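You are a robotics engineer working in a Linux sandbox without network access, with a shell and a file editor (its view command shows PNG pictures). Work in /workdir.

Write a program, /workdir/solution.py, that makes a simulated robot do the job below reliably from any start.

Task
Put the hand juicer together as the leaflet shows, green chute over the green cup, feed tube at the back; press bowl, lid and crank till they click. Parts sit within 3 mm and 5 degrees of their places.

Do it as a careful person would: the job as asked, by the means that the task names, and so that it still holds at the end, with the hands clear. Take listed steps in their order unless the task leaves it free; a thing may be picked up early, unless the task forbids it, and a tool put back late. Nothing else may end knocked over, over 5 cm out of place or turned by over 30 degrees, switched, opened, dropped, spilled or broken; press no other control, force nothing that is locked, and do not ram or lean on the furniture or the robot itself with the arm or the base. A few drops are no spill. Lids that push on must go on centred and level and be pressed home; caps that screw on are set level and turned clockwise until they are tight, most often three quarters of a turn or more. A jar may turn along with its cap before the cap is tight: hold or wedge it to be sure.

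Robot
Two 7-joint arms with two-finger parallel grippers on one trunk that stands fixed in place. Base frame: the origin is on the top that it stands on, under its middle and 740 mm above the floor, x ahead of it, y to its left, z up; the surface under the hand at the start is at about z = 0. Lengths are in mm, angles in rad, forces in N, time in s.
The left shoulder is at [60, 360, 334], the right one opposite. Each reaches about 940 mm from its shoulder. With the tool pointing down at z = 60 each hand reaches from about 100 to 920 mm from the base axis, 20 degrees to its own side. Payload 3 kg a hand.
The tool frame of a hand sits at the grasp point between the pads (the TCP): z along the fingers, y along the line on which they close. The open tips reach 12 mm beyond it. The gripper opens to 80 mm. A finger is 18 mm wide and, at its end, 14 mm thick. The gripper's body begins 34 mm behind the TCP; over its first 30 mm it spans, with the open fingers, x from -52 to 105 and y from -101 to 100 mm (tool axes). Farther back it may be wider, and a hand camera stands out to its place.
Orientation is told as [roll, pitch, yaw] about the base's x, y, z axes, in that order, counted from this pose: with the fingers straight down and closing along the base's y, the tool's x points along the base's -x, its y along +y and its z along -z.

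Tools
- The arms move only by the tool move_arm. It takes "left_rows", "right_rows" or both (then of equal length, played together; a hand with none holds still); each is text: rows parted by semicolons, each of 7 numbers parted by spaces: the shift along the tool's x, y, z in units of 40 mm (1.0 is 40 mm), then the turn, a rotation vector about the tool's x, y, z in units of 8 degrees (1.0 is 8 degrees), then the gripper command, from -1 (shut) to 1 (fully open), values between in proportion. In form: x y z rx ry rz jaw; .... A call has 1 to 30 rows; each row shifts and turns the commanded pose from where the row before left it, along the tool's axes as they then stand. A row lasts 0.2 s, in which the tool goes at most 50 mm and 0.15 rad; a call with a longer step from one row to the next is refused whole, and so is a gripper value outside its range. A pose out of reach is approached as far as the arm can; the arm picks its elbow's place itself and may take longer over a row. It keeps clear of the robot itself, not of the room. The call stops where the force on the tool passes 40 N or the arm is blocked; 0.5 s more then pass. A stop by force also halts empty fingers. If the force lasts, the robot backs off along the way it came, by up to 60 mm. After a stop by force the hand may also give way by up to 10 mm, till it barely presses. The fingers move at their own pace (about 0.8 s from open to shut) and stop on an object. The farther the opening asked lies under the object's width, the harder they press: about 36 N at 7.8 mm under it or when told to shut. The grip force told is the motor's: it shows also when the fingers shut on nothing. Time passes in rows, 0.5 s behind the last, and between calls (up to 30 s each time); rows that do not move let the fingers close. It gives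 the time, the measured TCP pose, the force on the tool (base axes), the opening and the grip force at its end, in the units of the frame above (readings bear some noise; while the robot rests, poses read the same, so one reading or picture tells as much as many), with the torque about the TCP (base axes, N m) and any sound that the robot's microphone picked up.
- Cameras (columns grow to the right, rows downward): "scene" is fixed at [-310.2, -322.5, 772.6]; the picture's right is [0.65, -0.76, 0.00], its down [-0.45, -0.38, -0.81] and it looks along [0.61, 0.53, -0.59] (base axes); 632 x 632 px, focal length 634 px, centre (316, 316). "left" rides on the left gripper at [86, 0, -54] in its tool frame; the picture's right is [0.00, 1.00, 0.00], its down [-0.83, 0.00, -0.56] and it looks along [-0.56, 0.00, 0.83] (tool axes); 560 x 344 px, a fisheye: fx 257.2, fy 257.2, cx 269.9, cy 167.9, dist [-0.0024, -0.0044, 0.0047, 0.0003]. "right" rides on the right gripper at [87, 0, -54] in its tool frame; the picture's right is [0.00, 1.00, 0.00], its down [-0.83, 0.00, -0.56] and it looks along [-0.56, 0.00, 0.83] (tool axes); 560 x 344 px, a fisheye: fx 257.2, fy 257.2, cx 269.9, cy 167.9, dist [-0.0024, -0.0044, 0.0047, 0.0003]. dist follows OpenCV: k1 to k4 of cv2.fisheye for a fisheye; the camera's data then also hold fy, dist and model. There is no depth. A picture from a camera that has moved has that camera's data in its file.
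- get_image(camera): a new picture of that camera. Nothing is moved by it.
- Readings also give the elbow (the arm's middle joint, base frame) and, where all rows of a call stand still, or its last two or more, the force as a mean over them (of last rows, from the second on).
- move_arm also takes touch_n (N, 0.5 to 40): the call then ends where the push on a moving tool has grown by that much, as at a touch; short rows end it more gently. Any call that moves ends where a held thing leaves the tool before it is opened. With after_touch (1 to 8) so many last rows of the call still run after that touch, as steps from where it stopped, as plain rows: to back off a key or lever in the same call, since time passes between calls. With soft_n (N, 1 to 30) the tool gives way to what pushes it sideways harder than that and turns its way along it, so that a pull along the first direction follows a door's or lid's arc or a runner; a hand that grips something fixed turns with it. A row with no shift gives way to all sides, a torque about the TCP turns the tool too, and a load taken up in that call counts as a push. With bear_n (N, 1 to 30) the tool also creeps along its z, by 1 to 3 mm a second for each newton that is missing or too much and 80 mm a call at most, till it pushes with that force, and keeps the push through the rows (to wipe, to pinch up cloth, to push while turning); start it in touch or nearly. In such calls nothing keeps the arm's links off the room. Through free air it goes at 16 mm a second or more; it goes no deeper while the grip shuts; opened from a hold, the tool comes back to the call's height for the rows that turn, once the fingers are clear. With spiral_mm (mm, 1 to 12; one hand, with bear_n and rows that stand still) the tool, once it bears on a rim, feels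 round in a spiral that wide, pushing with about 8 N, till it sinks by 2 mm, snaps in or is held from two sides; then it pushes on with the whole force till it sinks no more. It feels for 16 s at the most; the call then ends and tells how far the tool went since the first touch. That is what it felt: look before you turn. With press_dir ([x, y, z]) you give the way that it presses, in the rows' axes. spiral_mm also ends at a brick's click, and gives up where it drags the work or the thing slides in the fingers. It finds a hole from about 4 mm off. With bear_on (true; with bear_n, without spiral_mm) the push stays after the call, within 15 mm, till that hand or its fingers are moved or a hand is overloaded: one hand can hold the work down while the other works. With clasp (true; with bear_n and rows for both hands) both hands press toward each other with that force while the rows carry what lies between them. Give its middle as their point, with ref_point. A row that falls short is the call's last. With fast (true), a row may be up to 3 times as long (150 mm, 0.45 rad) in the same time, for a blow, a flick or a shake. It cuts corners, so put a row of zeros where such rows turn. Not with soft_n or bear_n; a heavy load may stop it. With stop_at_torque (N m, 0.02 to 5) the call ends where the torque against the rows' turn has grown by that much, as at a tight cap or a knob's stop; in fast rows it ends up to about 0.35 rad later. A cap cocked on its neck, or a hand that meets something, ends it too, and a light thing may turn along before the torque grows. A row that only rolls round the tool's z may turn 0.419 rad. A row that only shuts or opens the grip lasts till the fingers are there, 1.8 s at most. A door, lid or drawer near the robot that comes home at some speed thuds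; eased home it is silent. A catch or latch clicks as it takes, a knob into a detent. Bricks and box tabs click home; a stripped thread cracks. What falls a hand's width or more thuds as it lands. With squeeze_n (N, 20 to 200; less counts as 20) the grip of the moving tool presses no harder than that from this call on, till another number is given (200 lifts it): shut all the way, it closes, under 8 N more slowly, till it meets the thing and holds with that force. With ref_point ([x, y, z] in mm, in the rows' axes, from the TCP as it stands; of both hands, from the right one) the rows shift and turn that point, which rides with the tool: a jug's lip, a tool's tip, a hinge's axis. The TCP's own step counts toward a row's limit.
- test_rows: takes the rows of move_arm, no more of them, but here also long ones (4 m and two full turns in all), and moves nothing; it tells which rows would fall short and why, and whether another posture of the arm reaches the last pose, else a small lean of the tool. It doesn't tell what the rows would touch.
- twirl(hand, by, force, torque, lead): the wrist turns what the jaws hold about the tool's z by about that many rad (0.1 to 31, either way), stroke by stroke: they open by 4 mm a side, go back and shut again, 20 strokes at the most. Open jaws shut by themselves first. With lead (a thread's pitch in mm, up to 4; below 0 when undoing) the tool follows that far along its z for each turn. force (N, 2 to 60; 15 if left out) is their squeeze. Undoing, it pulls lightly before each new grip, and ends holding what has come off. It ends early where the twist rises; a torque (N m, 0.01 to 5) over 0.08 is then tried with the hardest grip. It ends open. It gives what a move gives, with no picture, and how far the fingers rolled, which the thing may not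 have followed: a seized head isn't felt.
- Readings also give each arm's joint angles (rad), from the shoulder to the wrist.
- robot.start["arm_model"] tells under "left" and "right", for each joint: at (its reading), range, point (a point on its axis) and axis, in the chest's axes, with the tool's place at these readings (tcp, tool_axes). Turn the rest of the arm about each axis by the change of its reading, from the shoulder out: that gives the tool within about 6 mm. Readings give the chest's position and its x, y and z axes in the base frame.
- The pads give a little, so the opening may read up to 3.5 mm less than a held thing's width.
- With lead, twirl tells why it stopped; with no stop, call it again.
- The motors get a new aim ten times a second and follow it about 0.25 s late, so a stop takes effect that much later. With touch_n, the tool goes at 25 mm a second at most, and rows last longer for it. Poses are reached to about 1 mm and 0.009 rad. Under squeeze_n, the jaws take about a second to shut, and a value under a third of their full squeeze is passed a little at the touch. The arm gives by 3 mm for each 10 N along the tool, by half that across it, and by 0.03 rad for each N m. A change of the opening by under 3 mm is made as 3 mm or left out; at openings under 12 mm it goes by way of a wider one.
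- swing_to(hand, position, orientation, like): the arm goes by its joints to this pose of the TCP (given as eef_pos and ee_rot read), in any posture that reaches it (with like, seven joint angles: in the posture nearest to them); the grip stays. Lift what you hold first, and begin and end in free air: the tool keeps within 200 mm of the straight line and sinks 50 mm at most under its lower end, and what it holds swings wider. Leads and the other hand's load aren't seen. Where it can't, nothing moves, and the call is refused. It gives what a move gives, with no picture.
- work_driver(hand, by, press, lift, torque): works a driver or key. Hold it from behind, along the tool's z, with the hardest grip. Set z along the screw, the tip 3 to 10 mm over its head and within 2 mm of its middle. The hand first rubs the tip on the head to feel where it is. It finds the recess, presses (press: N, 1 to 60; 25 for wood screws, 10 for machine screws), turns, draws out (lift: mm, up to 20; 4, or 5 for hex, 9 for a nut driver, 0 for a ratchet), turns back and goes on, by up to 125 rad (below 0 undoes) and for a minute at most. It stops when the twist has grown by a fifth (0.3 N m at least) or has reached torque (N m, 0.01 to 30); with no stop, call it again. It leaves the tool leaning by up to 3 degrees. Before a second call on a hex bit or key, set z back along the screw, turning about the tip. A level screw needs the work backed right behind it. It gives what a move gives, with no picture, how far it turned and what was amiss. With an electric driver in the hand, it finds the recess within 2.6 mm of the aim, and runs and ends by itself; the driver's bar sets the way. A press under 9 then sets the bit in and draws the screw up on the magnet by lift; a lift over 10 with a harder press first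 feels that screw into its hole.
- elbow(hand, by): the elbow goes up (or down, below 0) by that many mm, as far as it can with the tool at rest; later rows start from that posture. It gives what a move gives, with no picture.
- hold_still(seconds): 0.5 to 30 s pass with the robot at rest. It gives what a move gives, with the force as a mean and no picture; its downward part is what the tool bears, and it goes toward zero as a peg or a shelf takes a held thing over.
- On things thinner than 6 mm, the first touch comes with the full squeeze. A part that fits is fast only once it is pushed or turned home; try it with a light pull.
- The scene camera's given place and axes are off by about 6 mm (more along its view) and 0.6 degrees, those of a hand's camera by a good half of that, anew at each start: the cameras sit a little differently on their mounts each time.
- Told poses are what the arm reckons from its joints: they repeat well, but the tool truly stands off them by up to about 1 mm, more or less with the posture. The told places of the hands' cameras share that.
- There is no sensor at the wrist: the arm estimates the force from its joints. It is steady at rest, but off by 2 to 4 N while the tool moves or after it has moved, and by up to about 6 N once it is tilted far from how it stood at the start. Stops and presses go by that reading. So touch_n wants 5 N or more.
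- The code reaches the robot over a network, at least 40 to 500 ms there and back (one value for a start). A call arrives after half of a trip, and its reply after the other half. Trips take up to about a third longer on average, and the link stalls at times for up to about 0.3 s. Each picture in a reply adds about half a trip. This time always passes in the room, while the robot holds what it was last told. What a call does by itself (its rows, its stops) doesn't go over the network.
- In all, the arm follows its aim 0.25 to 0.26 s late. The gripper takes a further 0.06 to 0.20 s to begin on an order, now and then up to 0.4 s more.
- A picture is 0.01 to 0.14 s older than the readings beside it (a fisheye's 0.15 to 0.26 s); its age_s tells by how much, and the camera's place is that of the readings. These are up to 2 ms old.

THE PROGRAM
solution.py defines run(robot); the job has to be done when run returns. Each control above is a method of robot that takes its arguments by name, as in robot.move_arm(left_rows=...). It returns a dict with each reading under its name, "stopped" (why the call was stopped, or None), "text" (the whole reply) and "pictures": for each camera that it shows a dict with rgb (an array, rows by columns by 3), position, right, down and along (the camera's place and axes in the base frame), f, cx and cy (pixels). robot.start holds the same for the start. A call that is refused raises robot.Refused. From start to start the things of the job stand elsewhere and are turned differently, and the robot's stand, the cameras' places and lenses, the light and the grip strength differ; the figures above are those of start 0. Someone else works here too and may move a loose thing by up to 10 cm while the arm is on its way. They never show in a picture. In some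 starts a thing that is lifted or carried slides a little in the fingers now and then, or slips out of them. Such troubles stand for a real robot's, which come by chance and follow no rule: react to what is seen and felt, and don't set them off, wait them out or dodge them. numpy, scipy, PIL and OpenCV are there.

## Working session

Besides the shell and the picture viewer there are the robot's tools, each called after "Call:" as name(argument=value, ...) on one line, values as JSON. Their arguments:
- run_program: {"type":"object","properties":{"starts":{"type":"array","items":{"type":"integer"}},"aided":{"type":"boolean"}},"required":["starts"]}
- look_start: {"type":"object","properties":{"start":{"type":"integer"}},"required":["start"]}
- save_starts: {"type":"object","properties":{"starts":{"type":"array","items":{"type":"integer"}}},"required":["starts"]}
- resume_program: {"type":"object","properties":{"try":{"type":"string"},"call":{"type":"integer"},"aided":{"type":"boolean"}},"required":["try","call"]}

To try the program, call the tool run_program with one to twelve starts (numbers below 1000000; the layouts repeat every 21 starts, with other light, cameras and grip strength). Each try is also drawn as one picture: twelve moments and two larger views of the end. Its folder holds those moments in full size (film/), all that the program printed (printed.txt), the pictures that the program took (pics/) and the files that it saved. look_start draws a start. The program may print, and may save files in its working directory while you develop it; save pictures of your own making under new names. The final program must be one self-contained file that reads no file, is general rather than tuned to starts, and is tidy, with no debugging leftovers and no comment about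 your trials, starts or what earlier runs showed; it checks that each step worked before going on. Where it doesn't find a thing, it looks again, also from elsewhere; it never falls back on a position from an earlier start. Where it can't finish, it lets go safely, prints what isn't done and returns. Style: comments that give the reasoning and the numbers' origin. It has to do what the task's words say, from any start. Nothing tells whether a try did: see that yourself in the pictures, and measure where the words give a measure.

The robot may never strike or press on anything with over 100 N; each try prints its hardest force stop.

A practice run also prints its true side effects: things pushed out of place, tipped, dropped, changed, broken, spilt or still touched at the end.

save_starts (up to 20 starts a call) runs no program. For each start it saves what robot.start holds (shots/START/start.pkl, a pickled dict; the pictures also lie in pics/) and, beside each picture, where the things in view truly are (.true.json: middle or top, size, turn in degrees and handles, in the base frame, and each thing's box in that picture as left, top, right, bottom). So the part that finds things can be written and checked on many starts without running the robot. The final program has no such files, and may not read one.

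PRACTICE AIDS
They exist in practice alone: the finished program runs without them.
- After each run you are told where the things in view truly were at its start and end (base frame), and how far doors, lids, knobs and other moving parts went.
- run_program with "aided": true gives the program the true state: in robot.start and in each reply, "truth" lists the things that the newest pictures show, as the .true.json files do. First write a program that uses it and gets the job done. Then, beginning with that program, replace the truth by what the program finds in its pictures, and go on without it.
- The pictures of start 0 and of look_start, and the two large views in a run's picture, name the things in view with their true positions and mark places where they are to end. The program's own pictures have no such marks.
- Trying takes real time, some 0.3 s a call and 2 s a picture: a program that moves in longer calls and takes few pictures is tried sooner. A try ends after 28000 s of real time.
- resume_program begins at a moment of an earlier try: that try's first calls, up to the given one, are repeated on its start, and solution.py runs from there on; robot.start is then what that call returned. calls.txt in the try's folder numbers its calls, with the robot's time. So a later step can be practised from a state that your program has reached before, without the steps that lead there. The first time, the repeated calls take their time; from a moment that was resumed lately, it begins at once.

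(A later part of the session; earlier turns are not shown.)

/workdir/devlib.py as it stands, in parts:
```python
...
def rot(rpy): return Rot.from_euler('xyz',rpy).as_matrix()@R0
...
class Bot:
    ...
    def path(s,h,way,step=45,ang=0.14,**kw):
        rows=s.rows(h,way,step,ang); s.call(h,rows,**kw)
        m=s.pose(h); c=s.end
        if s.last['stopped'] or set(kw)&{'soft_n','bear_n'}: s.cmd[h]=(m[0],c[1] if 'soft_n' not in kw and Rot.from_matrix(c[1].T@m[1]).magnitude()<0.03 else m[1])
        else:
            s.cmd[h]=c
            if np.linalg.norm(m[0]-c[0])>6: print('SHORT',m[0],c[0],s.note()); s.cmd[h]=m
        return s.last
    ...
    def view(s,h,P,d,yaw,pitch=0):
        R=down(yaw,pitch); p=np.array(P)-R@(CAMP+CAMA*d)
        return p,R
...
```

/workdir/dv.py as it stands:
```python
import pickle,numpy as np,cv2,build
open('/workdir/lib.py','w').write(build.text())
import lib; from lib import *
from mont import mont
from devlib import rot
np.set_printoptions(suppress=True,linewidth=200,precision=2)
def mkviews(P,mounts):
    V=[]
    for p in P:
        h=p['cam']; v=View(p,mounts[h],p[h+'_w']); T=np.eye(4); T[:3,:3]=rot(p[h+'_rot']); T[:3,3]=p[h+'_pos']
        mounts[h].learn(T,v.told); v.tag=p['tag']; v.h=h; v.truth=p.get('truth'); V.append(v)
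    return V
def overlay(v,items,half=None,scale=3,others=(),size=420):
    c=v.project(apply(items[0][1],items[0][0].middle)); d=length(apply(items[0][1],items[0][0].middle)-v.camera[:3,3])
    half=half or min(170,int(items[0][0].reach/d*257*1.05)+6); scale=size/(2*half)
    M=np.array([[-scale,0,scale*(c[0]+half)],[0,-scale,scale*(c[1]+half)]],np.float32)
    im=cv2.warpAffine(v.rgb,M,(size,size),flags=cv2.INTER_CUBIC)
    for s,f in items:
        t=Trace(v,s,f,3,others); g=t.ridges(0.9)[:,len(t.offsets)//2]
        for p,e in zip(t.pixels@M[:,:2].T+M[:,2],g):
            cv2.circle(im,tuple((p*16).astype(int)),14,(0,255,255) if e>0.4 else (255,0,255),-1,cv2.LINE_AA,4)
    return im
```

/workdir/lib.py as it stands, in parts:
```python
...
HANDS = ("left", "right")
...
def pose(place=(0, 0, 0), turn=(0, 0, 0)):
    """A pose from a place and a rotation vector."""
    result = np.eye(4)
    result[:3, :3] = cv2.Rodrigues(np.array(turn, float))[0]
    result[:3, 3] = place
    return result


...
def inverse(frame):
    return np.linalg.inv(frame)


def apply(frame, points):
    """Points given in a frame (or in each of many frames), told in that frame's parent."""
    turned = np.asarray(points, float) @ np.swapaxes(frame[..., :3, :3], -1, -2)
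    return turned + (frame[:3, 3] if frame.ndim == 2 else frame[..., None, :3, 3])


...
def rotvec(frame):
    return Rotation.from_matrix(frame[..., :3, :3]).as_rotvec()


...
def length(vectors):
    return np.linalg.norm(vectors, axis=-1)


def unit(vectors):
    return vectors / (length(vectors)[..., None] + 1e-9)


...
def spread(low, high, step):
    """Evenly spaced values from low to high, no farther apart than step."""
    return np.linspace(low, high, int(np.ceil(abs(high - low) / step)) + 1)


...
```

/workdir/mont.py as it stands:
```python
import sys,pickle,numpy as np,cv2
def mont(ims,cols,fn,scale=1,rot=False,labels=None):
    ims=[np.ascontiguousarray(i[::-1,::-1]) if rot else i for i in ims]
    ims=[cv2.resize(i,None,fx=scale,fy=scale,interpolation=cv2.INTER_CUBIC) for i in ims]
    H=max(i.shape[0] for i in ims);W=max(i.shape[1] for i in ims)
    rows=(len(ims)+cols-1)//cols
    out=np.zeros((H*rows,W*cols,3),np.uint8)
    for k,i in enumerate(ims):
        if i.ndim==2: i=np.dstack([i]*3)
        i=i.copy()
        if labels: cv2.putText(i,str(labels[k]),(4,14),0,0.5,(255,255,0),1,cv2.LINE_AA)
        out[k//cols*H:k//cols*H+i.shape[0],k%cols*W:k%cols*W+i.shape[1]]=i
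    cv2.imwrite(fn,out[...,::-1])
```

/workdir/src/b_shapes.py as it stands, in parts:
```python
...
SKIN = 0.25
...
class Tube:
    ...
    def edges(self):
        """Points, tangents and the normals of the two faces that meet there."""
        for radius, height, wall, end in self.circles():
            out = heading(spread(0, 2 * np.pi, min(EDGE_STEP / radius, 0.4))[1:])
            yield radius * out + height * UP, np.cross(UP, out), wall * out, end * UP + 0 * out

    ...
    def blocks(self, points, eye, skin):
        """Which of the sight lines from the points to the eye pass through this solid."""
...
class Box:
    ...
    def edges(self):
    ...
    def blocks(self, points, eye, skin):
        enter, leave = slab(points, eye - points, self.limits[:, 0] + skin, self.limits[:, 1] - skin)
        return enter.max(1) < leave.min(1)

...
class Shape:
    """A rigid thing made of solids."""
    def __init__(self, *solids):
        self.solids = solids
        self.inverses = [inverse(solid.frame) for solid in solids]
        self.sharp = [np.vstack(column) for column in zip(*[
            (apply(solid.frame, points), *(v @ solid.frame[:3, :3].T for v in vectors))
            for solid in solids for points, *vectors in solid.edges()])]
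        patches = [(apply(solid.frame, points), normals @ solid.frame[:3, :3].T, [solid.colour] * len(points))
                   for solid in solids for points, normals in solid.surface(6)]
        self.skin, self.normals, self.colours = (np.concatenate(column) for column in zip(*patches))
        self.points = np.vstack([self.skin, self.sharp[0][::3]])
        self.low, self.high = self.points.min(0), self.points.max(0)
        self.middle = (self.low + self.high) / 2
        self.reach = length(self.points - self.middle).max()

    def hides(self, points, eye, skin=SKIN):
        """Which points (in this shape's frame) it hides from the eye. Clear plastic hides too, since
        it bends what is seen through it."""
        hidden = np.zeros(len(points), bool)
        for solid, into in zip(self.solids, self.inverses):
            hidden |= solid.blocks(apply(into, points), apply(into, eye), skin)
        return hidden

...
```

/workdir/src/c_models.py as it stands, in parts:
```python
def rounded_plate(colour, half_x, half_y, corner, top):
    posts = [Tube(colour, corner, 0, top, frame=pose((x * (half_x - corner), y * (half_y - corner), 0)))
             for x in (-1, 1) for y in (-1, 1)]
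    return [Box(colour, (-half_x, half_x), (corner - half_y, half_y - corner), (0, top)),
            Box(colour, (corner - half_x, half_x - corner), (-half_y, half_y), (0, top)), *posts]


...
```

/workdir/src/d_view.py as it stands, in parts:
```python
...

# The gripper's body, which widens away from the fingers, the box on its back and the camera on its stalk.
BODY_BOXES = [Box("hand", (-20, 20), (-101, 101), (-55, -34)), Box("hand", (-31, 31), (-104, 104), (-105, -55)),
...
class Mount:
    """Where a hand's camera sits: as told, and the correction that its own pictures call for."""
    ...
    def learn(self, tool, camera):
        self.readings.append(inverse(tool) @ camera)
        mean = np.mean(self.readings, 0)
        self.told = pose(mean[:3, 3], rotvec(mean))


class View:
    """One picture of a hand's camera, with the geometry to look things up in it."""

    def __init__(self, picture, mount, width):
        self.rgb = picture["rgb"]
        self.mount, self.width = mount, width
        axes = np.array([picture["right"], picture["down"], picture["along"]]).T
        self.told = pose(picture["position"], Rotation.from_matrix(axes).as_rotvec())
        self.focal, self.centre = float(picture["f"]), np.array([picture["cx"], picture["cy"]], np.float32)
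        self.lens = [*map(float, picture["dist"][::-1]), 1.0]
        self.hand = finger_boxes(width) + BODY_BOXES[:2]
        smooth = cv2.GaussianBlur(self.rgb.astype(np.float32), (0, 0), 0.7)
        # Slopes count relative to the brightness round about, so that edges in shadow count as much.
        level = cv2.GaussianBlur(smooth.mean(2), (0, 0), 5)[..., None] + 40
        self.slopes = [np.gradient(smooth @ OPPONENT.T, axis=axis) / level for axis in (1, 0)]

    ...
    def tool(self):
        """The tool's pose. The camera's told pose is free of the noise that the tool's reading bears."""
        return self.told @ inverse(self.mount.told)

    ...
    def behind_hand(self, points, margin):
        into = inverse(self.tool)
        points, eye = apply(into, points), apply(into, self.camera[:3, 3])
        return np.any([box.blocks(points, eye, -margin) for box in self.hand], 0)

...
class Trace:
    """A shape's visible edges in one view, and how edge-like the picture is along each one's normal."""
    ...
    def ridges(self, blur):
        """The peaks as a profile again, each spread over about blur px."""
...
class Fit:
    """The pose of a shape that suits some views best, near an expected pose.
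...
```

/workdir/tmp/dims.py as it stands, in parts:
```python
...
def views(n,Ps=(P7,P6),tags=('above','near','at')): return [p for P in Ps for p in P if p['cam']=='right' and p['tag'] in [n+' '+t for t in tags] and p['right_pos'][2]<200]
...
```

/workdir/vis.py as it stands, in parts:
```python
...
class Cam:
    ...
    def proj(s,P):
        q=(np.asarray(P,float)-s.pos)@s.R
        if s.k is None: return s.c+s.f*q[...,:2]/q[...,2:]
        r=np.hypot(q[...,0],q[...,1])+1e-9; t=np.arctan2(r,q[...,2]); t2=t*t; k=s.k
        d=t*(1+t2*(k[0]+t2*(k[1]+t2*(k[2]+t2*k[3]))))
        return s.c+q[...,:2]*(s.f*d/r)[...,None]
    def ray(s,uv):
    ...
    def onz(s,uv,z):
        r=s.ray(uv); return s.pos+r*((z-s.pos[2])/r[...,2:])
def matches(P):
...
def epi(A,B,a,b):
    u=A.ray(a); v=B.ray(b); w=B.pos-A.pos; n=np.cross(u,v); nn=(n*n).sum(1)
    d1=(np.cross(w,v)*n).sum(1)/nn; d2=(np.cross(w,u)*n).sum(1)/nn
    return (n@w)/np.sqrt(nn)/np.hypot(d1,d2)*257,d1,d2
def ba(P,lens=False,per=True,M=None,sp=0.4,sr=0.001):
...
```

```bash
cd /workdir; cat > tmp/cal.py <<'EOF'
import sys; sys.path.insert(0,'/workdir')
from vis import *
np.set_printoptions(suppress=True,linewidth=200,precision=4)
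def load(r): return pickle.load(open('runs/%s/pics.pkl'%r,'rb'))
def cal(P):
    M=matches(P)
    x,C=ba(P,per=False,M=M)
    T=[]
    zs=[]
    for i,j,a,b in M:
        e,d1,d2=epi(C[i],C[j],a,b); X=C[i].pos+C[i].ray(a)*d1[:,None]
        ang=np.arccos((C[i].ray(a)*C[j].ray(b)).sum(1))
        ok=(abs(e)<1)&(abs(X[:,2])<6)&(ang>0.15)&(X[:,0]<540)&(X[:,0]>100)&(abs(X[:,1])<400)
        zs+=list(X[ok,2])
        if ok.any(): T.append((i,j,a[ok],b[ok]))
    print(len(zs),np.percentile(zs,[10,25,50,75,90]))
    def res(x):
        C=[Cam(p,x) for p in P]
        r=[epi(C[i],C[j],a,b)[0] for i,j,a,b in M]+[(C[j].proj(C[i].onz(a,0))-b).ravel()/1.5 for i,j,a,b in T]
        r=np.concatenate(r)/0.4
        return np.concatenate([np.sign(r)*np.sqrt(np.log1p(r*r)),x/np.array([3,3,3,.006,.006,.006])])
    o=least_squares(res,x,x_scale=[1,1,1,.003,.003,.003]); print('->',list(o.x.round(4)),np.sqrt(np.diag(np.linalg.inv(o.jac.T@o.jac))))
P=load('008_start11')+load('009_start11')+load('010_start11')
R=[p for p in P if p['cam']=='right' and (p['tag'].endswith(('above','left')) or p['tag'] in('bowl on','cage in','auger in','lid on'))]
print(len(R)); cal(R[::2]); cal(R[1::2])
L=[p for p in P if p['cam']=='left']; print(len(L)); cal(L)
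P=load('007_start5'); R=[p for p in P if p['cam']=='right' and (p['tag'].endswith(('above','left','stand','auger in')))]; cal(R)
EOF
time python3 tmp/cal.py
```

```text
49
n 9501 med 0.249 fix [ 1.6416 -6.5349 -2.6361 -0.0025 -0.0002  0.0072] sd [0.0511 0.0649 0.0895 0.0002 0.0002 0.0001]
231 [-3.2881 -1.2222  0.6673  2.7433  4.9782]
-> [np.float64(1.6267), np.float64(-6.5564), np.float64(-2.6666), np.float64(-0.0026), np.float64(-0.0002), np.float64(0.0072)] [0.0502 0.062  0.0828 0.0002 0.0002 0.0001]
n 12686 med 0.246 fix [ 1.579  -5.9793 -2.9554 -0.0015 -0.0002  0.0073] sd [0.0476 0.0585 0.0745 0.0001 0.0002 0.0002]
257 [-3.5427 -1.6089  0.8092  3.4367  4.9588]
-> [np.float64(1.589), np.float64(-6.0195), np.float64(-2.9131), np.float64(-0.0016), np.float64(-0.0002), np.float64(0.0073)] [0.0469 0.0556 0.0713 0.0001 0.0002 0.0001]
16
n 5064 med 0.216 fix [ 3.5183 -1.7713 -3.9148  0.0012  0.0062 -0.0012] sd [0.0784 1.6295 2.3766 0.0003 0.0003 0.0002]
165 [-4.7558 -3.4931  0.566   4.2125  5.445 ]
-> [np.float64(3.4808), np.float64(-1.926), np.float64(-3.871), np.float64(0.0013), np.float64(0.0061), np.float64(-0.0012)] [0.0766 0.194  0.2946 0.0002 0.0003 0.0002]
n 11299 med 0.235 fix [ 3.4013  3.8236 -3.6091 -0.0018  0.0063 -0.0027] sd [0.0448 0.0602 0.0777 0.0001 0.0002 0.0001]
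297 [-3.9903 -2.7085 -0.9357  1.6188  3.8718]
-> [np.float64(3.4032), np.float64(3.9096), np.float64(-3.7219), np.float64(-0.0019), np.float64(0.0062), np.float64(-0.0026)] [0.0436 0.0545 0.0695 0.0001 0.0002 0.0001]
real	0m27.306s
user	0m42.488s
sys	0m0.725s
```

```bash
cd /workdir; cat > tmp/t2.py <<'EOF'
import sys; sys.path.insert(0,'/workdir')
from dv import *
def load(r): return pickle.load(open('runs/%s/pics.pkl'%r,'rb'))
P=[p for p in load('008_start11')+load('009_start11')+load('010_start11') if p['cam']=='right' and p['right_w']>79]
P5=[p for p in load('007_start5')+load('006_start5') if p['cam']=='right' and p['right_w']>79]
print(len(P),len(P5))
ims=[]
for Q in (P,P5):
    m=np.mean([p['rgb'] for p in Q],0); m=(255*(m/255)**0.6).astype(np.uint8)[::-1,::-1]
    ims.append(cv2.resize(m[:130,100:480],None,fx=4,fy=4,interpolation=cv2.INTER_CUBIC))
mont(ims,1,'tmp/a.png')
EOF
python3 tmp/t2.py
```

```text
10 14
```

View /workdir/tmp/a.png

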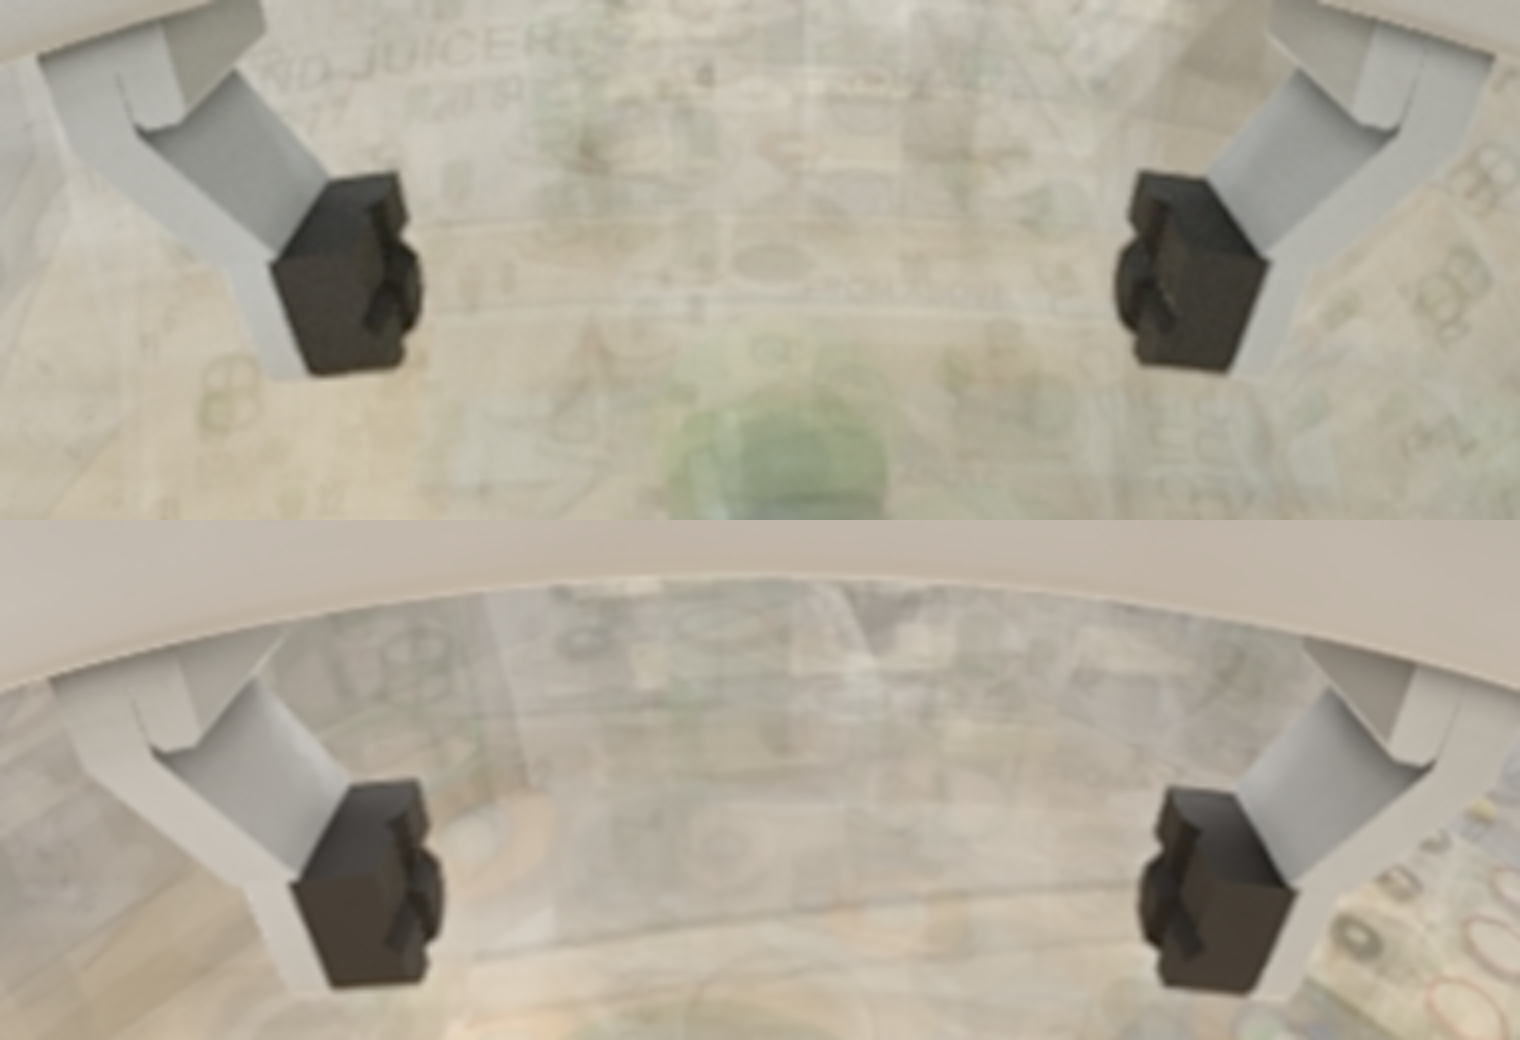

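```bash
cd /workdir; python3 - <<'EOF'
s=open('src/b_shapes.py').read()
old=s[s.index("        self.sharp = [np.vstack"):s.index("        patches = [")]
new='''        self.sharp = [np.vstack(column) for column in zip(*map(self.open_edges, solids))]
'''
s=s.replace(old,new)
s=s.replace('''    def hides(self, points, eye, skin=SKIN):''','''    def open_edges(self, solid):
        """A solid's edges, but for the seams where another one of its colour carries a face on."""
        points, *vectors = (np.vstack(column) for column in zip(*solid.edges()))
        points = apply(solid.frame, points)
        tangents, first, second = (vector @ solid.frame[:3, :3].T for vector in vectors)

        def buried(offset):
            places = points + 0.3 * offset
            return np.any([other.blocks(apply(into, places), apply(into, places + 0.001), 0)
                           for other, into in zip(self.solids, self.inverses) if other.colour == solid.colour], 0)

        seam = (buried(first - second) | buried(second - first)) & ~buried(first + second)
        return [column[~seam] for column in (points, tangents, first, second)]

    def hides(self, points, eye, skin=SKIN):''')
open('src/b_shapes.py','w').write(s)
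EOF
cat > tmp/t2.py <<'EOF'
import sys; sys.path.insert(0,'/workdir')
from dv import *
from scipy.optimize import minimize
def load(r): return pickle.load(open('runs/%s/pics.pkl'%r,'rb'))
sets=[(load('008_start11')+load('009_start11')+load('010_start11'),[1.6,-6.3,-2.8,-0.002,-0.0002,0.0072]),(load('007_start5')+load('006_start5'),[3.4,3.8,-3.7,-0.002,0.0062,-0.0026])]
ims=[]
for P,fx in sets:
    M={h:Mount() for h in HANDS}; V=mkviews(P,M); M['right'].fix=pose(fx[:3],fx[3:])
    Q=[p for p in P if p['cam']=='right' and p['right_w']>79]
    w=np.mean([p['right_w'] for p in Q]); print(w,M['right'].told)
    p=dict(Q[0]); p['rgb']=np.mean([q['rgb'] for q in Q],0).astype(np.uint8)
    v=View(p,M['right'],w); v.hand=[Box('x',(500,501),(0,1),(0,1))]
    def pads(d): return Shape(*[Box('black',(-d[0],d[1]),sorted(s*(w/2+np.array(d[2:4]))+d[6]),d[4:6]) for s in(-1,1)])
    def cost(d):
        t=Trace(v,pads(d),v.tool,3); return -(t.weights*t.ridges(1.0)[:,len(t.offsets)//2]).sum()/t.weights.sum()
    best=min((minimize(cost,np.array([8.8,8.8,1,10,-6,12,0.])+np.random.randn(7)*0.7,method='Powell',options=dict(xtol=0.02,maxfev=700)) for k in range(4)),key=lambda o:o.fun)
    print(best.x,best.fun)
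    v.rgb=(255*(v.rgb/255)**0.6).astype(np.uint8)
    ims.append(overlay(v,[(pads(best.x),v.tool)],half=150,size=1300)[400:900])
mont(ims,1,'tmp/a.png')
EOF
python3 tmp/t2.py
```

```text
80.0 [[  0.    -0.83  -0.56  87.06]
 [  1.     0.     0.     0.03]
 [ -0.    -0.56   0.83 -53.5 ]
 [  0.     0.     0.     1.  ]]
[ 8.76  9.96  0.59  9.   -4.91 12.33  0.16] -0.593197594795785
80.1 [[  0.    -0.83  -0.56  86.61]
 [  1.     0.    -0.     0.56]
 [  0.    -0.56   0.83 -53.43]
 [  0.     0.     0.     1.  ]]
[ 9.78  8.7   0.56  9.12 -3.6  13.41  0.64] -0.5814218222938234
```

View /workdir/tmp/a.png

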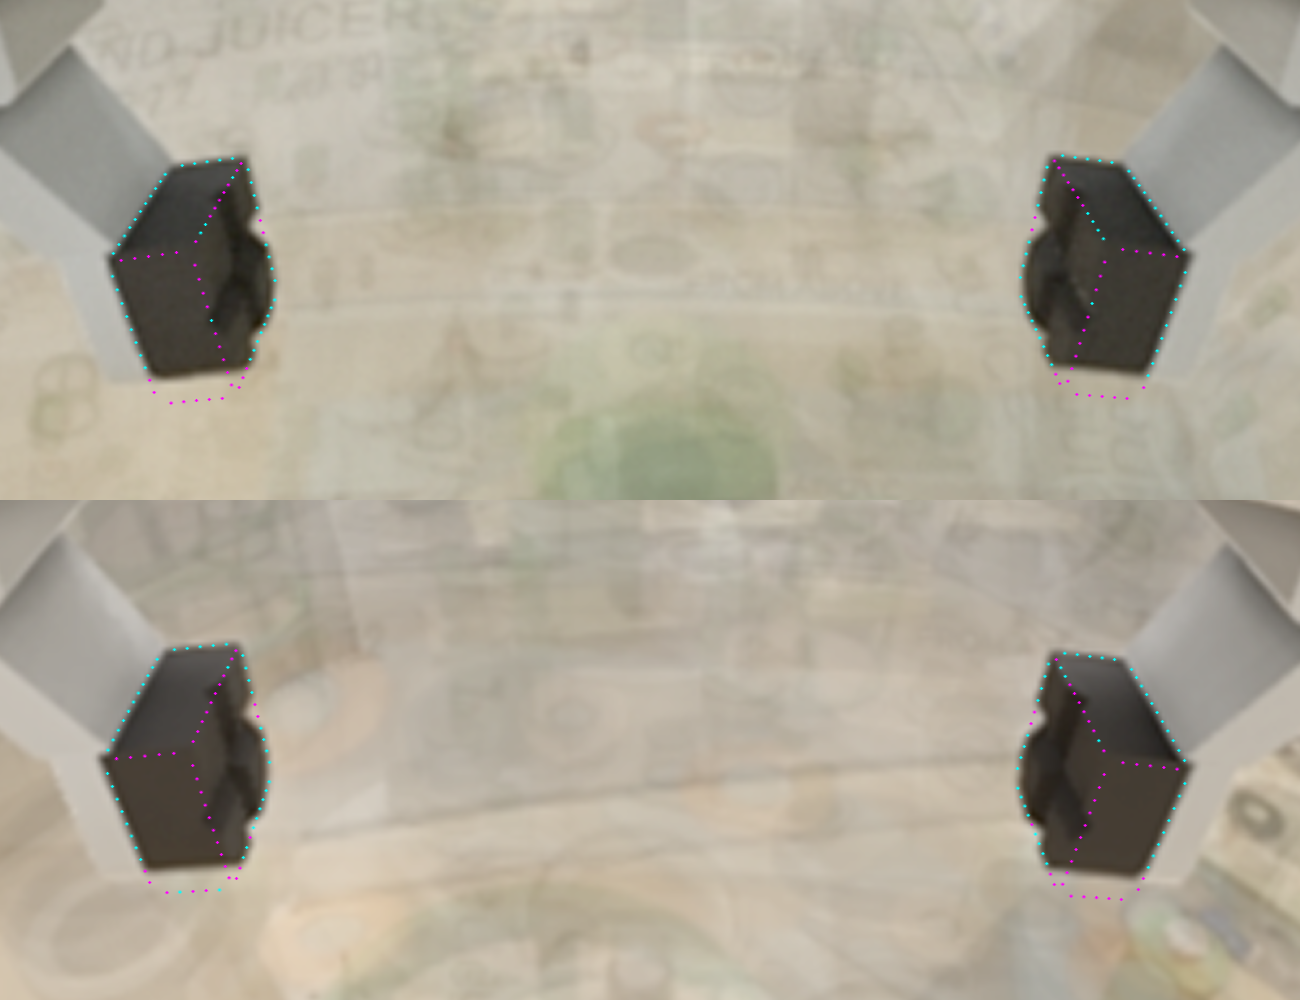

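```bash
cd /workdir; python3 - <<'EOF'
s=open('tmp/t2.py').read()
s=s.replace("return -(t.weights*t.ridges(1.0)[:,len(t.offsets)//2]).sum()/t.weights.sum()","w_=t.weights*t.against; return -(w_*t.ridges(0.7)[:,len(t.offsets)//2]).sum()/w_.sum()")
s=s.replace("np.array([8.8,8.8,1,10,-6,12,0.])+np.random.randn(7)*0.7","np.array([8.8,8.8,.6,9,-5.5,11,0.3])+np.random.randn(7)*0.5").replace("range(4)","range(8)").replace("'Powell',options=dict(xtol=0.02,maxfev=700)","'Nelder-Mead',options=dict(maxfev=700)")
open('tmp/t2.py','w').write(s)
EOF
python3 tmp/t2.py
```

```text
80.0 [[  0.    -0.83  -0.56  87.06]
 [  1.     0.     0.     0.03]
 [ -0.    -0.56   0.83 -53.5 ]
 [  0.     0.     0.     1.  ]]
[ 7.21  7.02 -0.08 10.78 -5.59 11.45  0.21] -0.6745719053576879
80.1 [[  0.    -0.83  -0.56  86.61]
 [  1.     0.    -0.     0.56]
 [  0.    -0.56   0.83 -53.43]
 [  0.     0.     0.     1.  ]]
[ 9.53  9.21  0.37  8.82 -3.8  12.99  0.7 ] -0.6717526596811795
```

View /workdir/tmp/a.png

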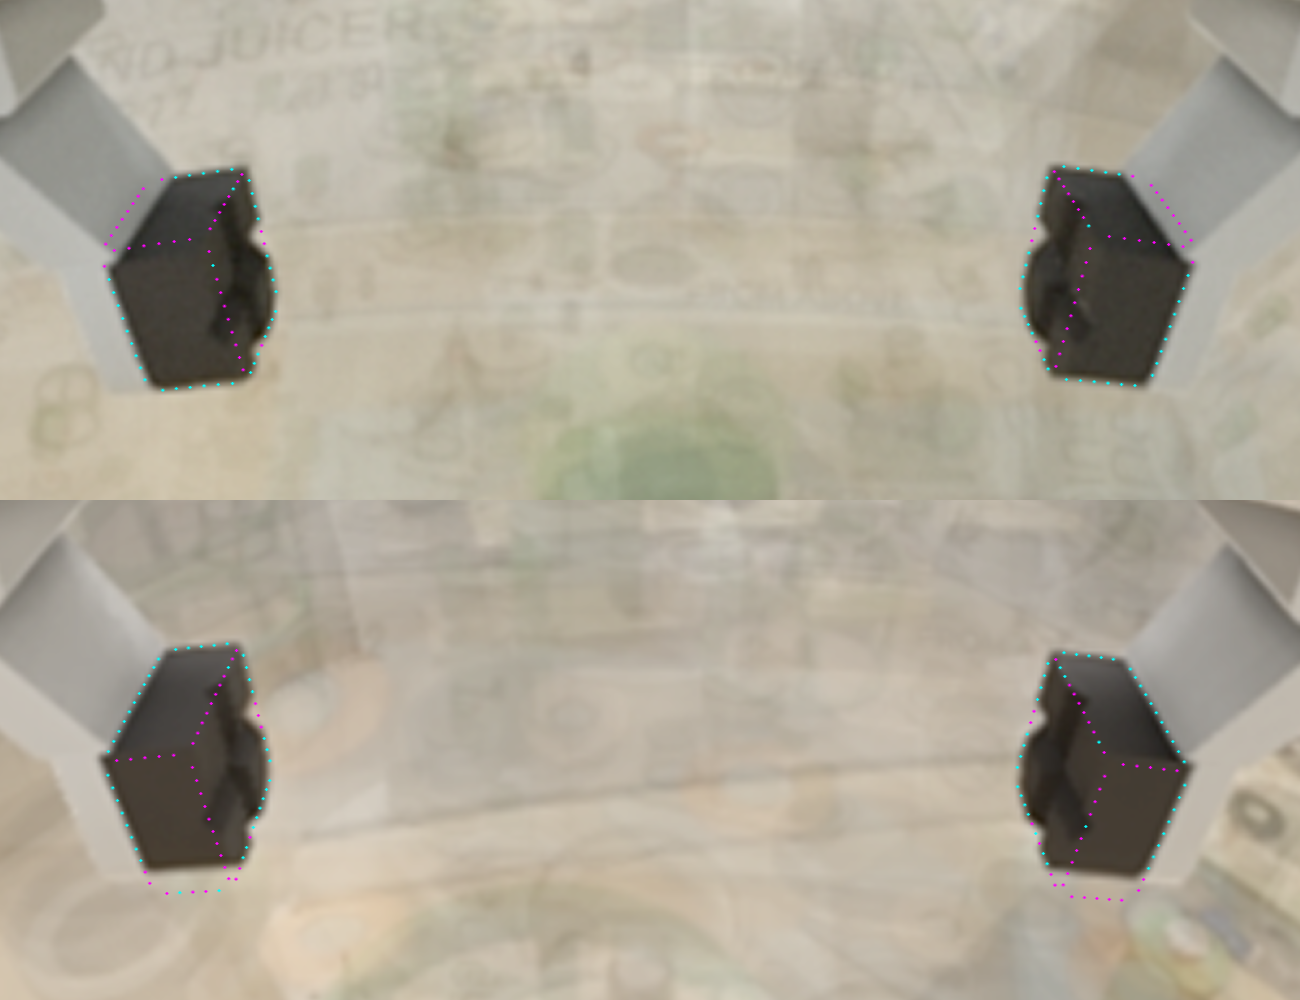

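```bash
cd /workdir; cat > tmp/t2.py <<'EOF'
import sys; sys.path.insert(0,'/workdir')
from dv import *
from scipy.optimize import minimize
class Wire:
    def __init__(s,*lines):
        segs=[(np.array(a,float),np.array(b,float)) for l in lines for a,b in zip(l,l[1:])]
        pts=[a+spread(0,1,0.8/length(b-a))[1:-1,None]*(b-a) for a,b in segs]
        s.points=np.vstack(pts); s.tangents=np.vstack([unit(b-a)+0*p for (a,b),p in zip(segs,pts)]); s.middle=s.points.mean(0); s.reach=60
    def outline(s,eye): return s.points,s.tangents,np.ones(len(s.points),bool)
def load(r): return pickle.load(open('runs/%s/pics.pkl'%r,'rb'))
sets=[(load('008_start11')+load('009_start11')+load('010_start11'),[1.6,-6.3,-2.8,-0.002,-0.0002,0.0072]),(load('007_start5')+load('006_start5'),[3.4,3.8,-3.7,-0.002,0.0062,-0.0026])]
ims=[]
def wire(d,w):
    y0,y1,z1,y2=d[:4]
    return Wire(*[[(-8.8,s*(w/2+y0),-6),(-8.8,s*(w/2+y1),-6),(8.8,s*(w/2+y1),-6),(8.8,s*(w/2+y2),z1),(8.8,s*(w/2+y0+1),z1)] for s in(-1,1)])
for P,fx in sets:
    M={h:Mount() for h in HANDS}; V=mkviews(P,M); M['right'].fix=pose(fx[:3],fx[3:])
    G=[]
    for lo,hi in((79,81),(71,73),(67,69),(49,51),(39,41),(23,27),(9,11)):
        Q=[p for p in P if p['cam']=='right' and lo<p['right_w']<hi and p['tag'].split()[-1] in('above','near','left','on','in','stand','crank')]
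        if len(Q)<2: continue
        if lo==23: Q=[p for p in Q if p['right_w']>25]
        w=np.mean([p['right_w'] for p in Q]); print(round(w,2),len(Q),end='; ')
        p=dict(Q[0]); p['rgb']=np.mean([q['rgb'] for q in Q],0).astype(np.uint8)
        v=View(p,M['right'],w); v.hand=[Box('x',(500,501),(0,1),(0,1))]; G.append(v)
    def cost(d,b):
        c=0
        for v in G:
            t=Trace(v,wire(d,v.width),v.tool@pose(d[4:7]),4); c-=t.ridges(b)[:,len(t.offsets)//2].mean()
        return c/len(G)
    x=np.array([.5,9,9.5,9,0,0.4,1.7])
    for b in(2,1,0.7):
        o=minimize(cost,x,(b,),method='BFGS',options=dict(eps=0.03,maxiter=25)); x=o.x
    print(o.x,o.fun)
    v=G[0]; v.rgb=(255*(v.rgb/255)**0.6).astype(np.uint8)
    ims.append(overlay(v,[(wire(x,v.width),v.tool@pose(x[4:7]))],half=150,size=1300)[400:900])
mont(ims,1,'tmp/a.png')
EOF
python3 tmp/t2.py
```

```text
80.0 10; 71.81 7; 68.0 6; 49.55 6; 40.27 12; 26.53 6; 9.9 4; [0.16 8.04 8.62 9.18 1.72 0.16 0.26] -0.7700802477765328
80.1 12; 72.12 6; 67.9 6; 49.5 5; 39.78 8; 26.03 3; [0.37 8.07 8.46 9.42 0.45 0.73 1.47] -0.7666501318100142
```

View /workdir/tmp/a.png

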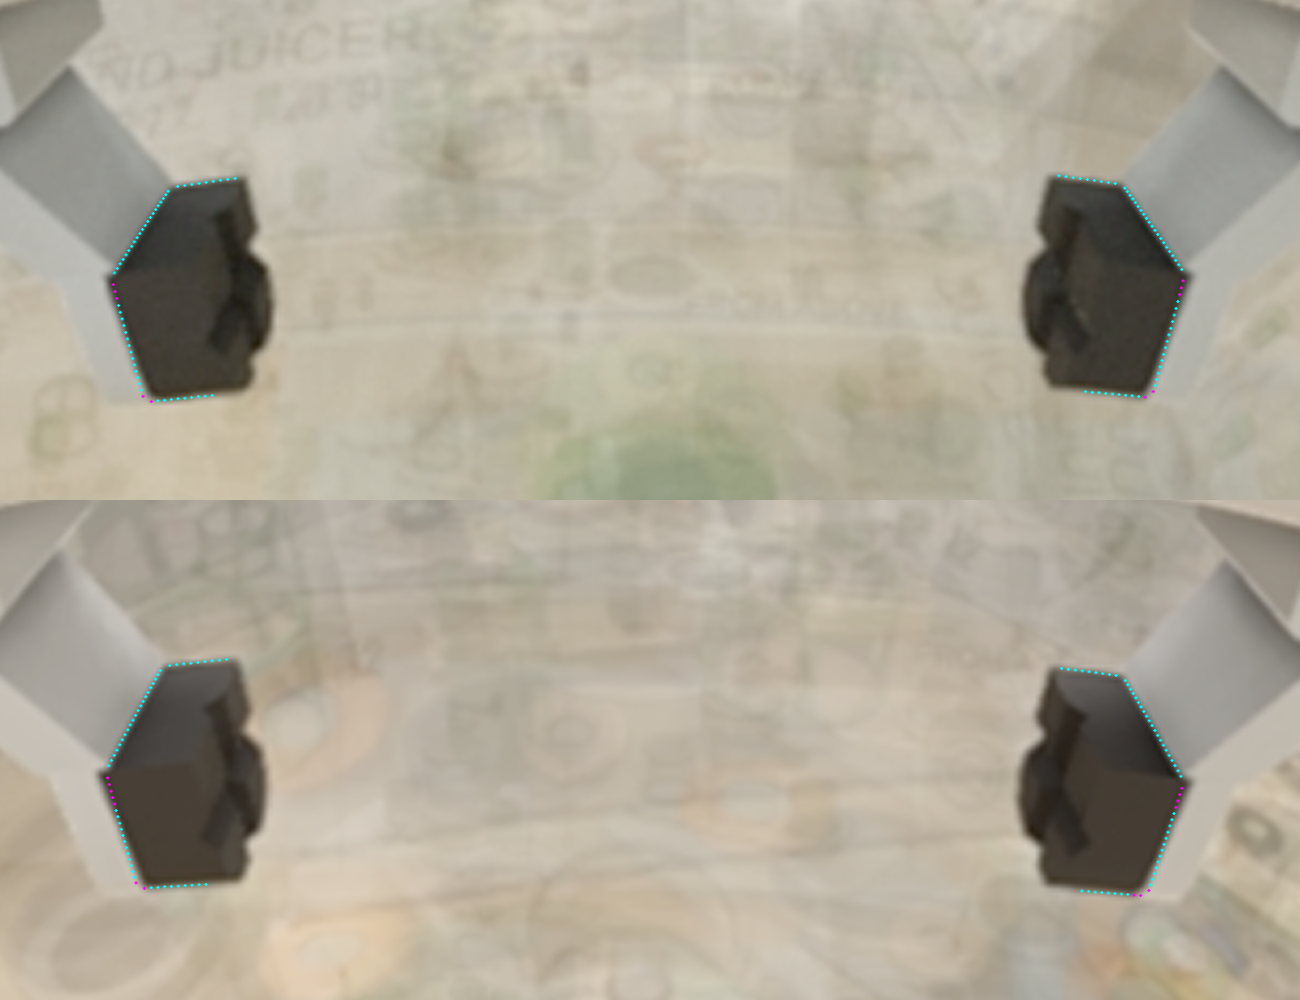

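```bash
cd /workdir; python3 - <<'EOF'
s=open('tmp/t2.py').read()
s=s.replace("y0,y1,z1,y2=d[:4]","y0,y1,z1,y2=d[:4]; y0=0.3; y3,z3=d[0],d[7]")
s=s.replace("(8.8,s*(w/2+y1),-6),(8.8","(8.8,s*(w/2+y3),z3),(8.8")
s=s.replace("x=np.array([.5,9,9.5,9,0,0.4,1.7])","x=np.array([8.8,8.2,8.5,8.8,1,0.4,1.,-6])")
open('tmp/t2.py','w').write(s)
EOF
python3 tmp/t2.py
```

```text
80.0 10; 71.81 7; 68.0 6; 49.55 6; 40.27 12; 26.53 6; 9.9 4; [ 8.97  7.86  8.67  9.01  1.38  0.12  0.45 -5.41] -0.8619463365648513
80.1 12; 72.12 6; 67.9 6; 49.5 5; 39.78 8; 26.03 3; [ 8.79  7.66  8.3   8.72  0.88  0.73  1.2  -5.15] -0.863313995792032
```

```bash
cd /workdir; python3 - <<'EOF'
s=open('src/b_shapes.py').read()
i=s.index("def rounded_plate")
s=s[:i]+'''class Wire:
    """Broken lines that always show as edges."""

    def __init__(self, *lines):
        stretches = [(start, end - start) for line in np.array(lines) for start, end in zip(line, line[1:])]
        shares = np.linspace(0.1, 0.9, 12)[:, None]
        self.points = np.vstack([start + shares * way for start, way in stretches])
        self.tangents = np.vstack([unit(way) + 0 * shares for _, way in stretches])

    def outline(self, eye):
        return self.points, self.tangents, np.ones(len(self.points), bool)


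'''
open('src/b_shapes.py','w').write(s)
s=open('src/d_view.py').read()
s=s.replace('''        self.told = pose(mean[:3, 3], rotvec(mean))
''','''        self.told = pose(mean[:3, 3], rotvec(mean))

    def calibrate(self, views):
        """Moves the camera till the finger pads lie where they show, in views with one opening.
        Returns whether the pads were found."""
        # The brightest of all pictures wipes out the room and leaves the black pads.
        merged = View({**views[0].picture, "rgb": np.max([view.rgb for view in views], 0)}, self, 0)
        merged.hand = []
        half = np.mean([view.width for view in views]) / 2
        pads = Wire(*[[(x, side * (half + y), z) for x, y, z in PAD_CORNERS] for side in (-1, 1)])
        fit = Fit([merged], pads, np.eye(4), [3, 3, 4, 0.004, 0.004, 0.005], self.told @ self.fix, carried=True)
        if fit.score > 0.55:
            self.fix = inverse(self.told) @ inverse(fit.frame) @ self.told @ self.fix
        return fit.score > 0.55
''')
s=s.replace('''        self.rgb = picture["rgb"]
''','''        self.picture, self.rgb = picture, picture["rgb"]
''')
s=s.replace('''        return np.any([box.blocks(points, eye, -margin) for box in self.hand], 0)''','''        return sum((box.blocks(points, eye, -margin) for box in self.hand), np.zeros(len(points))) > 0''')
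s=s.replace('''# The gripper's body, which''','''# The corners of a black pad as its hand's camera sees them, counted from the pad's face.
PAD_CORNERS = [(-7.7, 0.3, -6.0), (-7.7, 7.75, -6.0), (9.9, 8.9, -5.3), (9.9, 8.85, 8.5), (9.9, 1.3, 8.5)]
# The gripper's body, which''')
open('src/d_view.py','w').write(s)
EOF
cat > tmp/t3.py <<'EOF'
import sys; sys.path.insert(0,'/workdir')
from dv import *
out=[]
for k in range(23):
    st=pickle.load(open('shots/%d/start.pkl'%k,'rb'))
    for h in HANDS:
        m=Mount(); v=View(st['pictures'][h],m,st[h+'_width']); T=np.eye(4); T[:3,:3]=rot(st[h+'_ee_rot']); T[:3,3]=st[h+'_eef_pos']; m.learn(T,v.told)
        ok=m.calibrate([v]); a=np.r_[m.fix[:3,3],rotvec(m.fix)*1000]; ok=m.calibrate([v]); b=np.r_[m.fix[:3,3],rotvec(m.fix)*1000]
        print(k,h,ok,a,b-a); out.append(b)
print(np.mean(out,0),np.std(out,0))
EOF
python3 tmp/t3.py
```

```text
Traceback (most recent call last):
  File "<stdin>", line 2, in <module>
ValueError: substring not found
Traceback (most recent call last):
  File "/workdir/tmp/t3.py", line 8, in <module>
    ok=m.calibrate([v]); a=np.r_[m.fix[:3,3],rotvec(m.fix)*1000]; ok=m.calibrate([v]); b=np.r_[m.fix[:3,3],rotvec(m.fix)*1000]
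       ^^^^^^^^^^^
AttributeError: 'Mount' object has no attribute 'calibrate'
```

```bash
cd /workdir; tail -5 src/b_shapes.py; cat >> src/b_shapes.py <<'EOF'
class Wire:
    """Broken lines that always show as edges."""

    def __init__(self, *lines):
        stretches = [(start, end - start) for line in np.array(lines) for start, end in zip(line, line[1:])]
        shares = np.linspace(0.1, 0.9, 12)[:, None]
        self.points = np.vstack([start + shares * way for start, way in stretches])
        self.tangents = np.vstack([unit(way) + 0 * shares for _, way in stretches])

    def outline(self, eye):
        return self.points, self.tangents, np.ones(len(self.points), bool)


EOF
python3 - <<'EOF'
s=open('src/d_view.py').read()
s=s.replace('''        self.told = pose(mean[:3, 3], rotvec(mean))
''','''        self.told = pose(mean[:3, 3], rotvec(mean))

    def calibrate(self, views):
        """Moves the camera till the finger pads lie where they show, in views with one opening.
        Returns whether the pads were found."""
        # The brightest of all pictures wipes out the room and leaves the black pads.
        merged = View({**views[0].picture, "rgb": np.max([view.rgb for view in views], 0)}, self, 0)
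        merged.hand = []
        half = np.mean([view.width for view in views]) / 2
        pads = Wire(*[[(x, side * (half + y), z) for x, y, z in PAD_CORNERS] for side in (-1, 1)])
        fit = Fit([merged], pads, np.eye(4), [3, 3, 4, 0.004, 0.004, 0.005], self.told @ self.fix, carried=True)
        if fit.score > 0.55:
            self.fix = inverse(self.told) @ inverse(fit.frame) @ self.told @ self.fix
        return fit.score > 0.55
''')
s=s.replace('''        self.rgb = picture["rgb"]
''','''        self.picture, self.rgb = picture, picture["rgb"]
''')
s=s.replace('''        return np.any([box.blocks(points, eye, -margin) for box in self.hand], 0)''','''        return sum((box.blocks(points, eye, -margin) for box in self.hand), np.zeros(len(points))) > 0''')
s=s.replace('''# The gripper's body, which''','''# The corners of a black pad as its hand's camera sees them, counted from the pad's face.
PAD_CORNERS = [(-7.7, 0.3, -6.0), (-7.7, 7.75, -6.0), (9.9, 8.9, -5.3), (9.9, 8.85, 8.5), (9.9, 1.3, 8.5)]
# The gripper's body, which''')
open('src/d_view.py','w').write(s)
EOF
python3 tmp/t3.py
```

```text
        points, tangents, against = (np.concatenate(column) for column in zip(*pieces))
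        shows = ~self.hides(points, eye)
        return points[shows], tangents[shows], against[shows]


0 left True [-0.37 -2.07  4.93  0.81  0.02  0.83] [ 0.02  0.03 -0.    0.25 -0.1   0.12]
0 right True [-1.02  0.86 -1.49 -0.22  0.14 -0.28] [-0.05  0.   -0.   -0.02  0.35 -0.15]
1 left True [ 1.68 -2.43  4.25  0.92 -1.36 -5.4 ] [-0.    0.03 -0.01  0.27 -0.22 -0.6 ]
1 right True [ 2.21  1.54  0.64  0.4  -0.47 -2.88] [ 0.02  0.06 -0.02  0.62 -0.25 -0.29]
2 left True [ 3.18 -0.11 -5.14 -0.45  0.96  0.87] [ 0.   -0.03 -0.   -0.25  0.07  0.14]
2 right True [-0.41 -1.49  8.94  0.16 -0.33 -1.32] [-0.02 -0.04  0.04 -0.47  0.08 -0.25]
3 left True [ 0.51 -1.73  3.52  1.39  0.66  0.92] [-0.03  0.08 -0.03  0.9   0.28 -0.08]
3 right True [ 4.4  -1.25 -7.27  0.11  0.96  0.98] [ 0.04  0.01 -0.02  0.18 -0.18  0.31]
4 left True [ 0.5   0.89  2.61 -0.03 -0.39 -0.23] [ 0.05 -0.    0.01 -0.01 -0.38  0.02]
4 right True [-1.52  0.57  0.62 -0.14 -0.76 -0.76] [ 0.02 -0.01  0.01 -0.09 -0.22 -0.02]
5 left True [ 1.12 -0.17  1.93  0.3   1.08  2.69] [ 0.    0.02 -0.    0.17  0.13  0.32]
5 right True [ 3.31  4.56 -4.91 -0.67  1.37  0.76] [-0.05  0.03 -0.02  0.29  0.4  -0.11]
6 left True [-1.52  1.96 -0.52  0.07  0.52  2.47] [-0.03  0.04 -0.01  0.38  0.27  0.17]
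6 right True [-2.4  -1.9   4.82  0.86 -1.31 -3.16] [-0.04  0.03 -0.01  0.31  0.13 -0.48]
7 left True [-0.26  0.6   2.63 -0.51  0.06 -0.74] [-0.03 -0.04  0.02 -0.47  0.2  -0.11]
7 right True [-1.37 -1.05 -9.74 -0.25 -0.46 -1.78] [-0.04 -0.01 -0.02 -0.02  0.16 -0.34]
8 left True [ 2.42  0.5  -2.51 -0.05  0.5  -1.09] [-0.02  0.01 -0.01  0.13  0.17 -0.13]
8 right True [-2.39 -3.4   1.27  0.67 -1.14  0.43] [ 0.07 -0.   -0.01  0.05 -0.55  0.24]
9 left True [-0.94 -0.11 -2.    0.63 -0.16 -0.57] [-0.03  0.06 -0.03  0.65  0.16 -0.15]
9 right True [ 2.89 -0.24 -0.73  0.22  1.14  3.37] [ 0.07  0.02 -0.01  0.19 -0.27  0.72]
10 left True [ 2.96 -1.46 -5.03 -0.15  0.48 -0.5 ] [ 0.01 -0.02 -0.01 -0.17 -0.04 -0.02]
10 right True [-2.05  0.58 -1.72  0.18 -0.62  3.21] [ 0.11  0.03 -0.02  0.32 -0.74  0.66]
11 left True [ 3.29 -0.67 -8.32 -0.05  1.25 -0.82] [-0.08  0.01 -0.03  0.2   0.61 -0.21]
11 right True [ 1.59 -5.59 -3.06  0.93  1.76  5.88] [ 0.06  0.01 -0.03  0.18 -0.16  0.79]
12 left True [-2.94  0.    4.77  0.41 -2.19 -3.8 ] [ 0.03  0.03  0.    0.23 -0.45 -0.37]
12 right True [-0.28 -6.31  0.62  2.    0.03 -0.3 ] [-0.02  0.07 -0.05  0.9   0.14 -0.1 ]
13 left True [-3.67  0.11  3.99  0.6  -0.34  1.49] [-0.01  0.04 -0.01  0.46  0.12  0.09]
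13 right True [ 2.4   0.02 -0.04 -0.07  0.13  1.82] [ 0.11 -0.01  0.01 -0.08 -0.7   0.58]
14 left True [ 1.34 -2.64 -4.7   0.13 -0.08 -3.08] [-0.05 -0.02 -0.01 -0.12  0.25 -0.45]
14 right True [-2.3   1.28  7.7   0.58  0.17  0.31] [-0.07  0.05  0.    0.43  0.51 -0.16]
15 left True [ 0.07  0.03 -1.1  -0.15 -0.96 -3.21] [ 0.02 -0.01  0.   -0.09 -0.23 -0.26]
15 right True [ 1.25 -0.88  2.12  0.85  0.14 -0.85] [-0.01  0.05 -0.02  0.58  0.05 -0.16]
16 left True [ 1.78 -3.81 -6.37  0.4   0.8  -1.05] [-0.07 -0.01 -0.02  0.01  0.53 -0.3 ]
16 right True [-3.41  1.64  2.67 -0.14 -0.74  0.83] [ 0.    0.01  0.01  0.05 -0.06  0.08]
17 left True [ 5.5   3.18  2.16 -0.13  1.67  0.85] [-0.    0.04  0.    0.28  0.16  0.16]
17 right True [-1.06  1.51 -0.27 -0.88 -0.21  2.02] [ 0.05 -0.05  0.02 -0.6  -0.34  0.21]
18 left True [ 1.45 -2.84 -1.76  1.08  0.52 -0.48] [-0.03  0.06 -0.04  0.65  0.24 -0.15]
18 right True [-3.97 -3.92  4.52  2.09 -0.04  3.44] [ 0.02  0.1  -0.05  1.17 -0.03  0.47]
19 left True [ 0.23  1.25 -2.34 -0.02 -0.15  0.45] [ 0.03  0.03 -0.01  0.26 -0.26  0.14]
19 right True [-1.5  -1.11  0.5   0.52 -1.36 -3.52] [-0.02  0.03 -0.01  0.27 -0.05 -0.41]
20 left True [-2.64  0.61  5.33  0.25 -0.88 -1.95] [-0.04  0.02  0.    0.14  0.18 -0.38]
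20 right True [ 3.54  0.22 -2.48 -0.18  0.01 -1.7 ] [ 0.04 -0.01 -0.01 -0.04 -0.35 -0.04]
21 left True [ 2.39  0.32  0.13  0.51 -0.05 -3.01] [-0.02  0.05 -0.02  0.53  0.09 -0.44]
21 right True [-1.64  0.14  2.15 -0.22 -0.72 -2.93] [-0.06 -0.02  0.02 -0.23  0.3  -0.48]
22 left True [-3.14 -0.23  4.24  1.06  1.21  5.79] [-0.03  0.08 -0.03  0.8   0.44  0.52]
22 right True [-1.14 -0.3  -0.4   0.58 -0.23 -1.29] [-0.04  0.05 -0.02  0.53  0.27 -0.27]
[ 0.17 -0.49  0.1   0.53  0.03 -0.18] [2.34 2.03 4.07 0.93 1.02 2.69]
```

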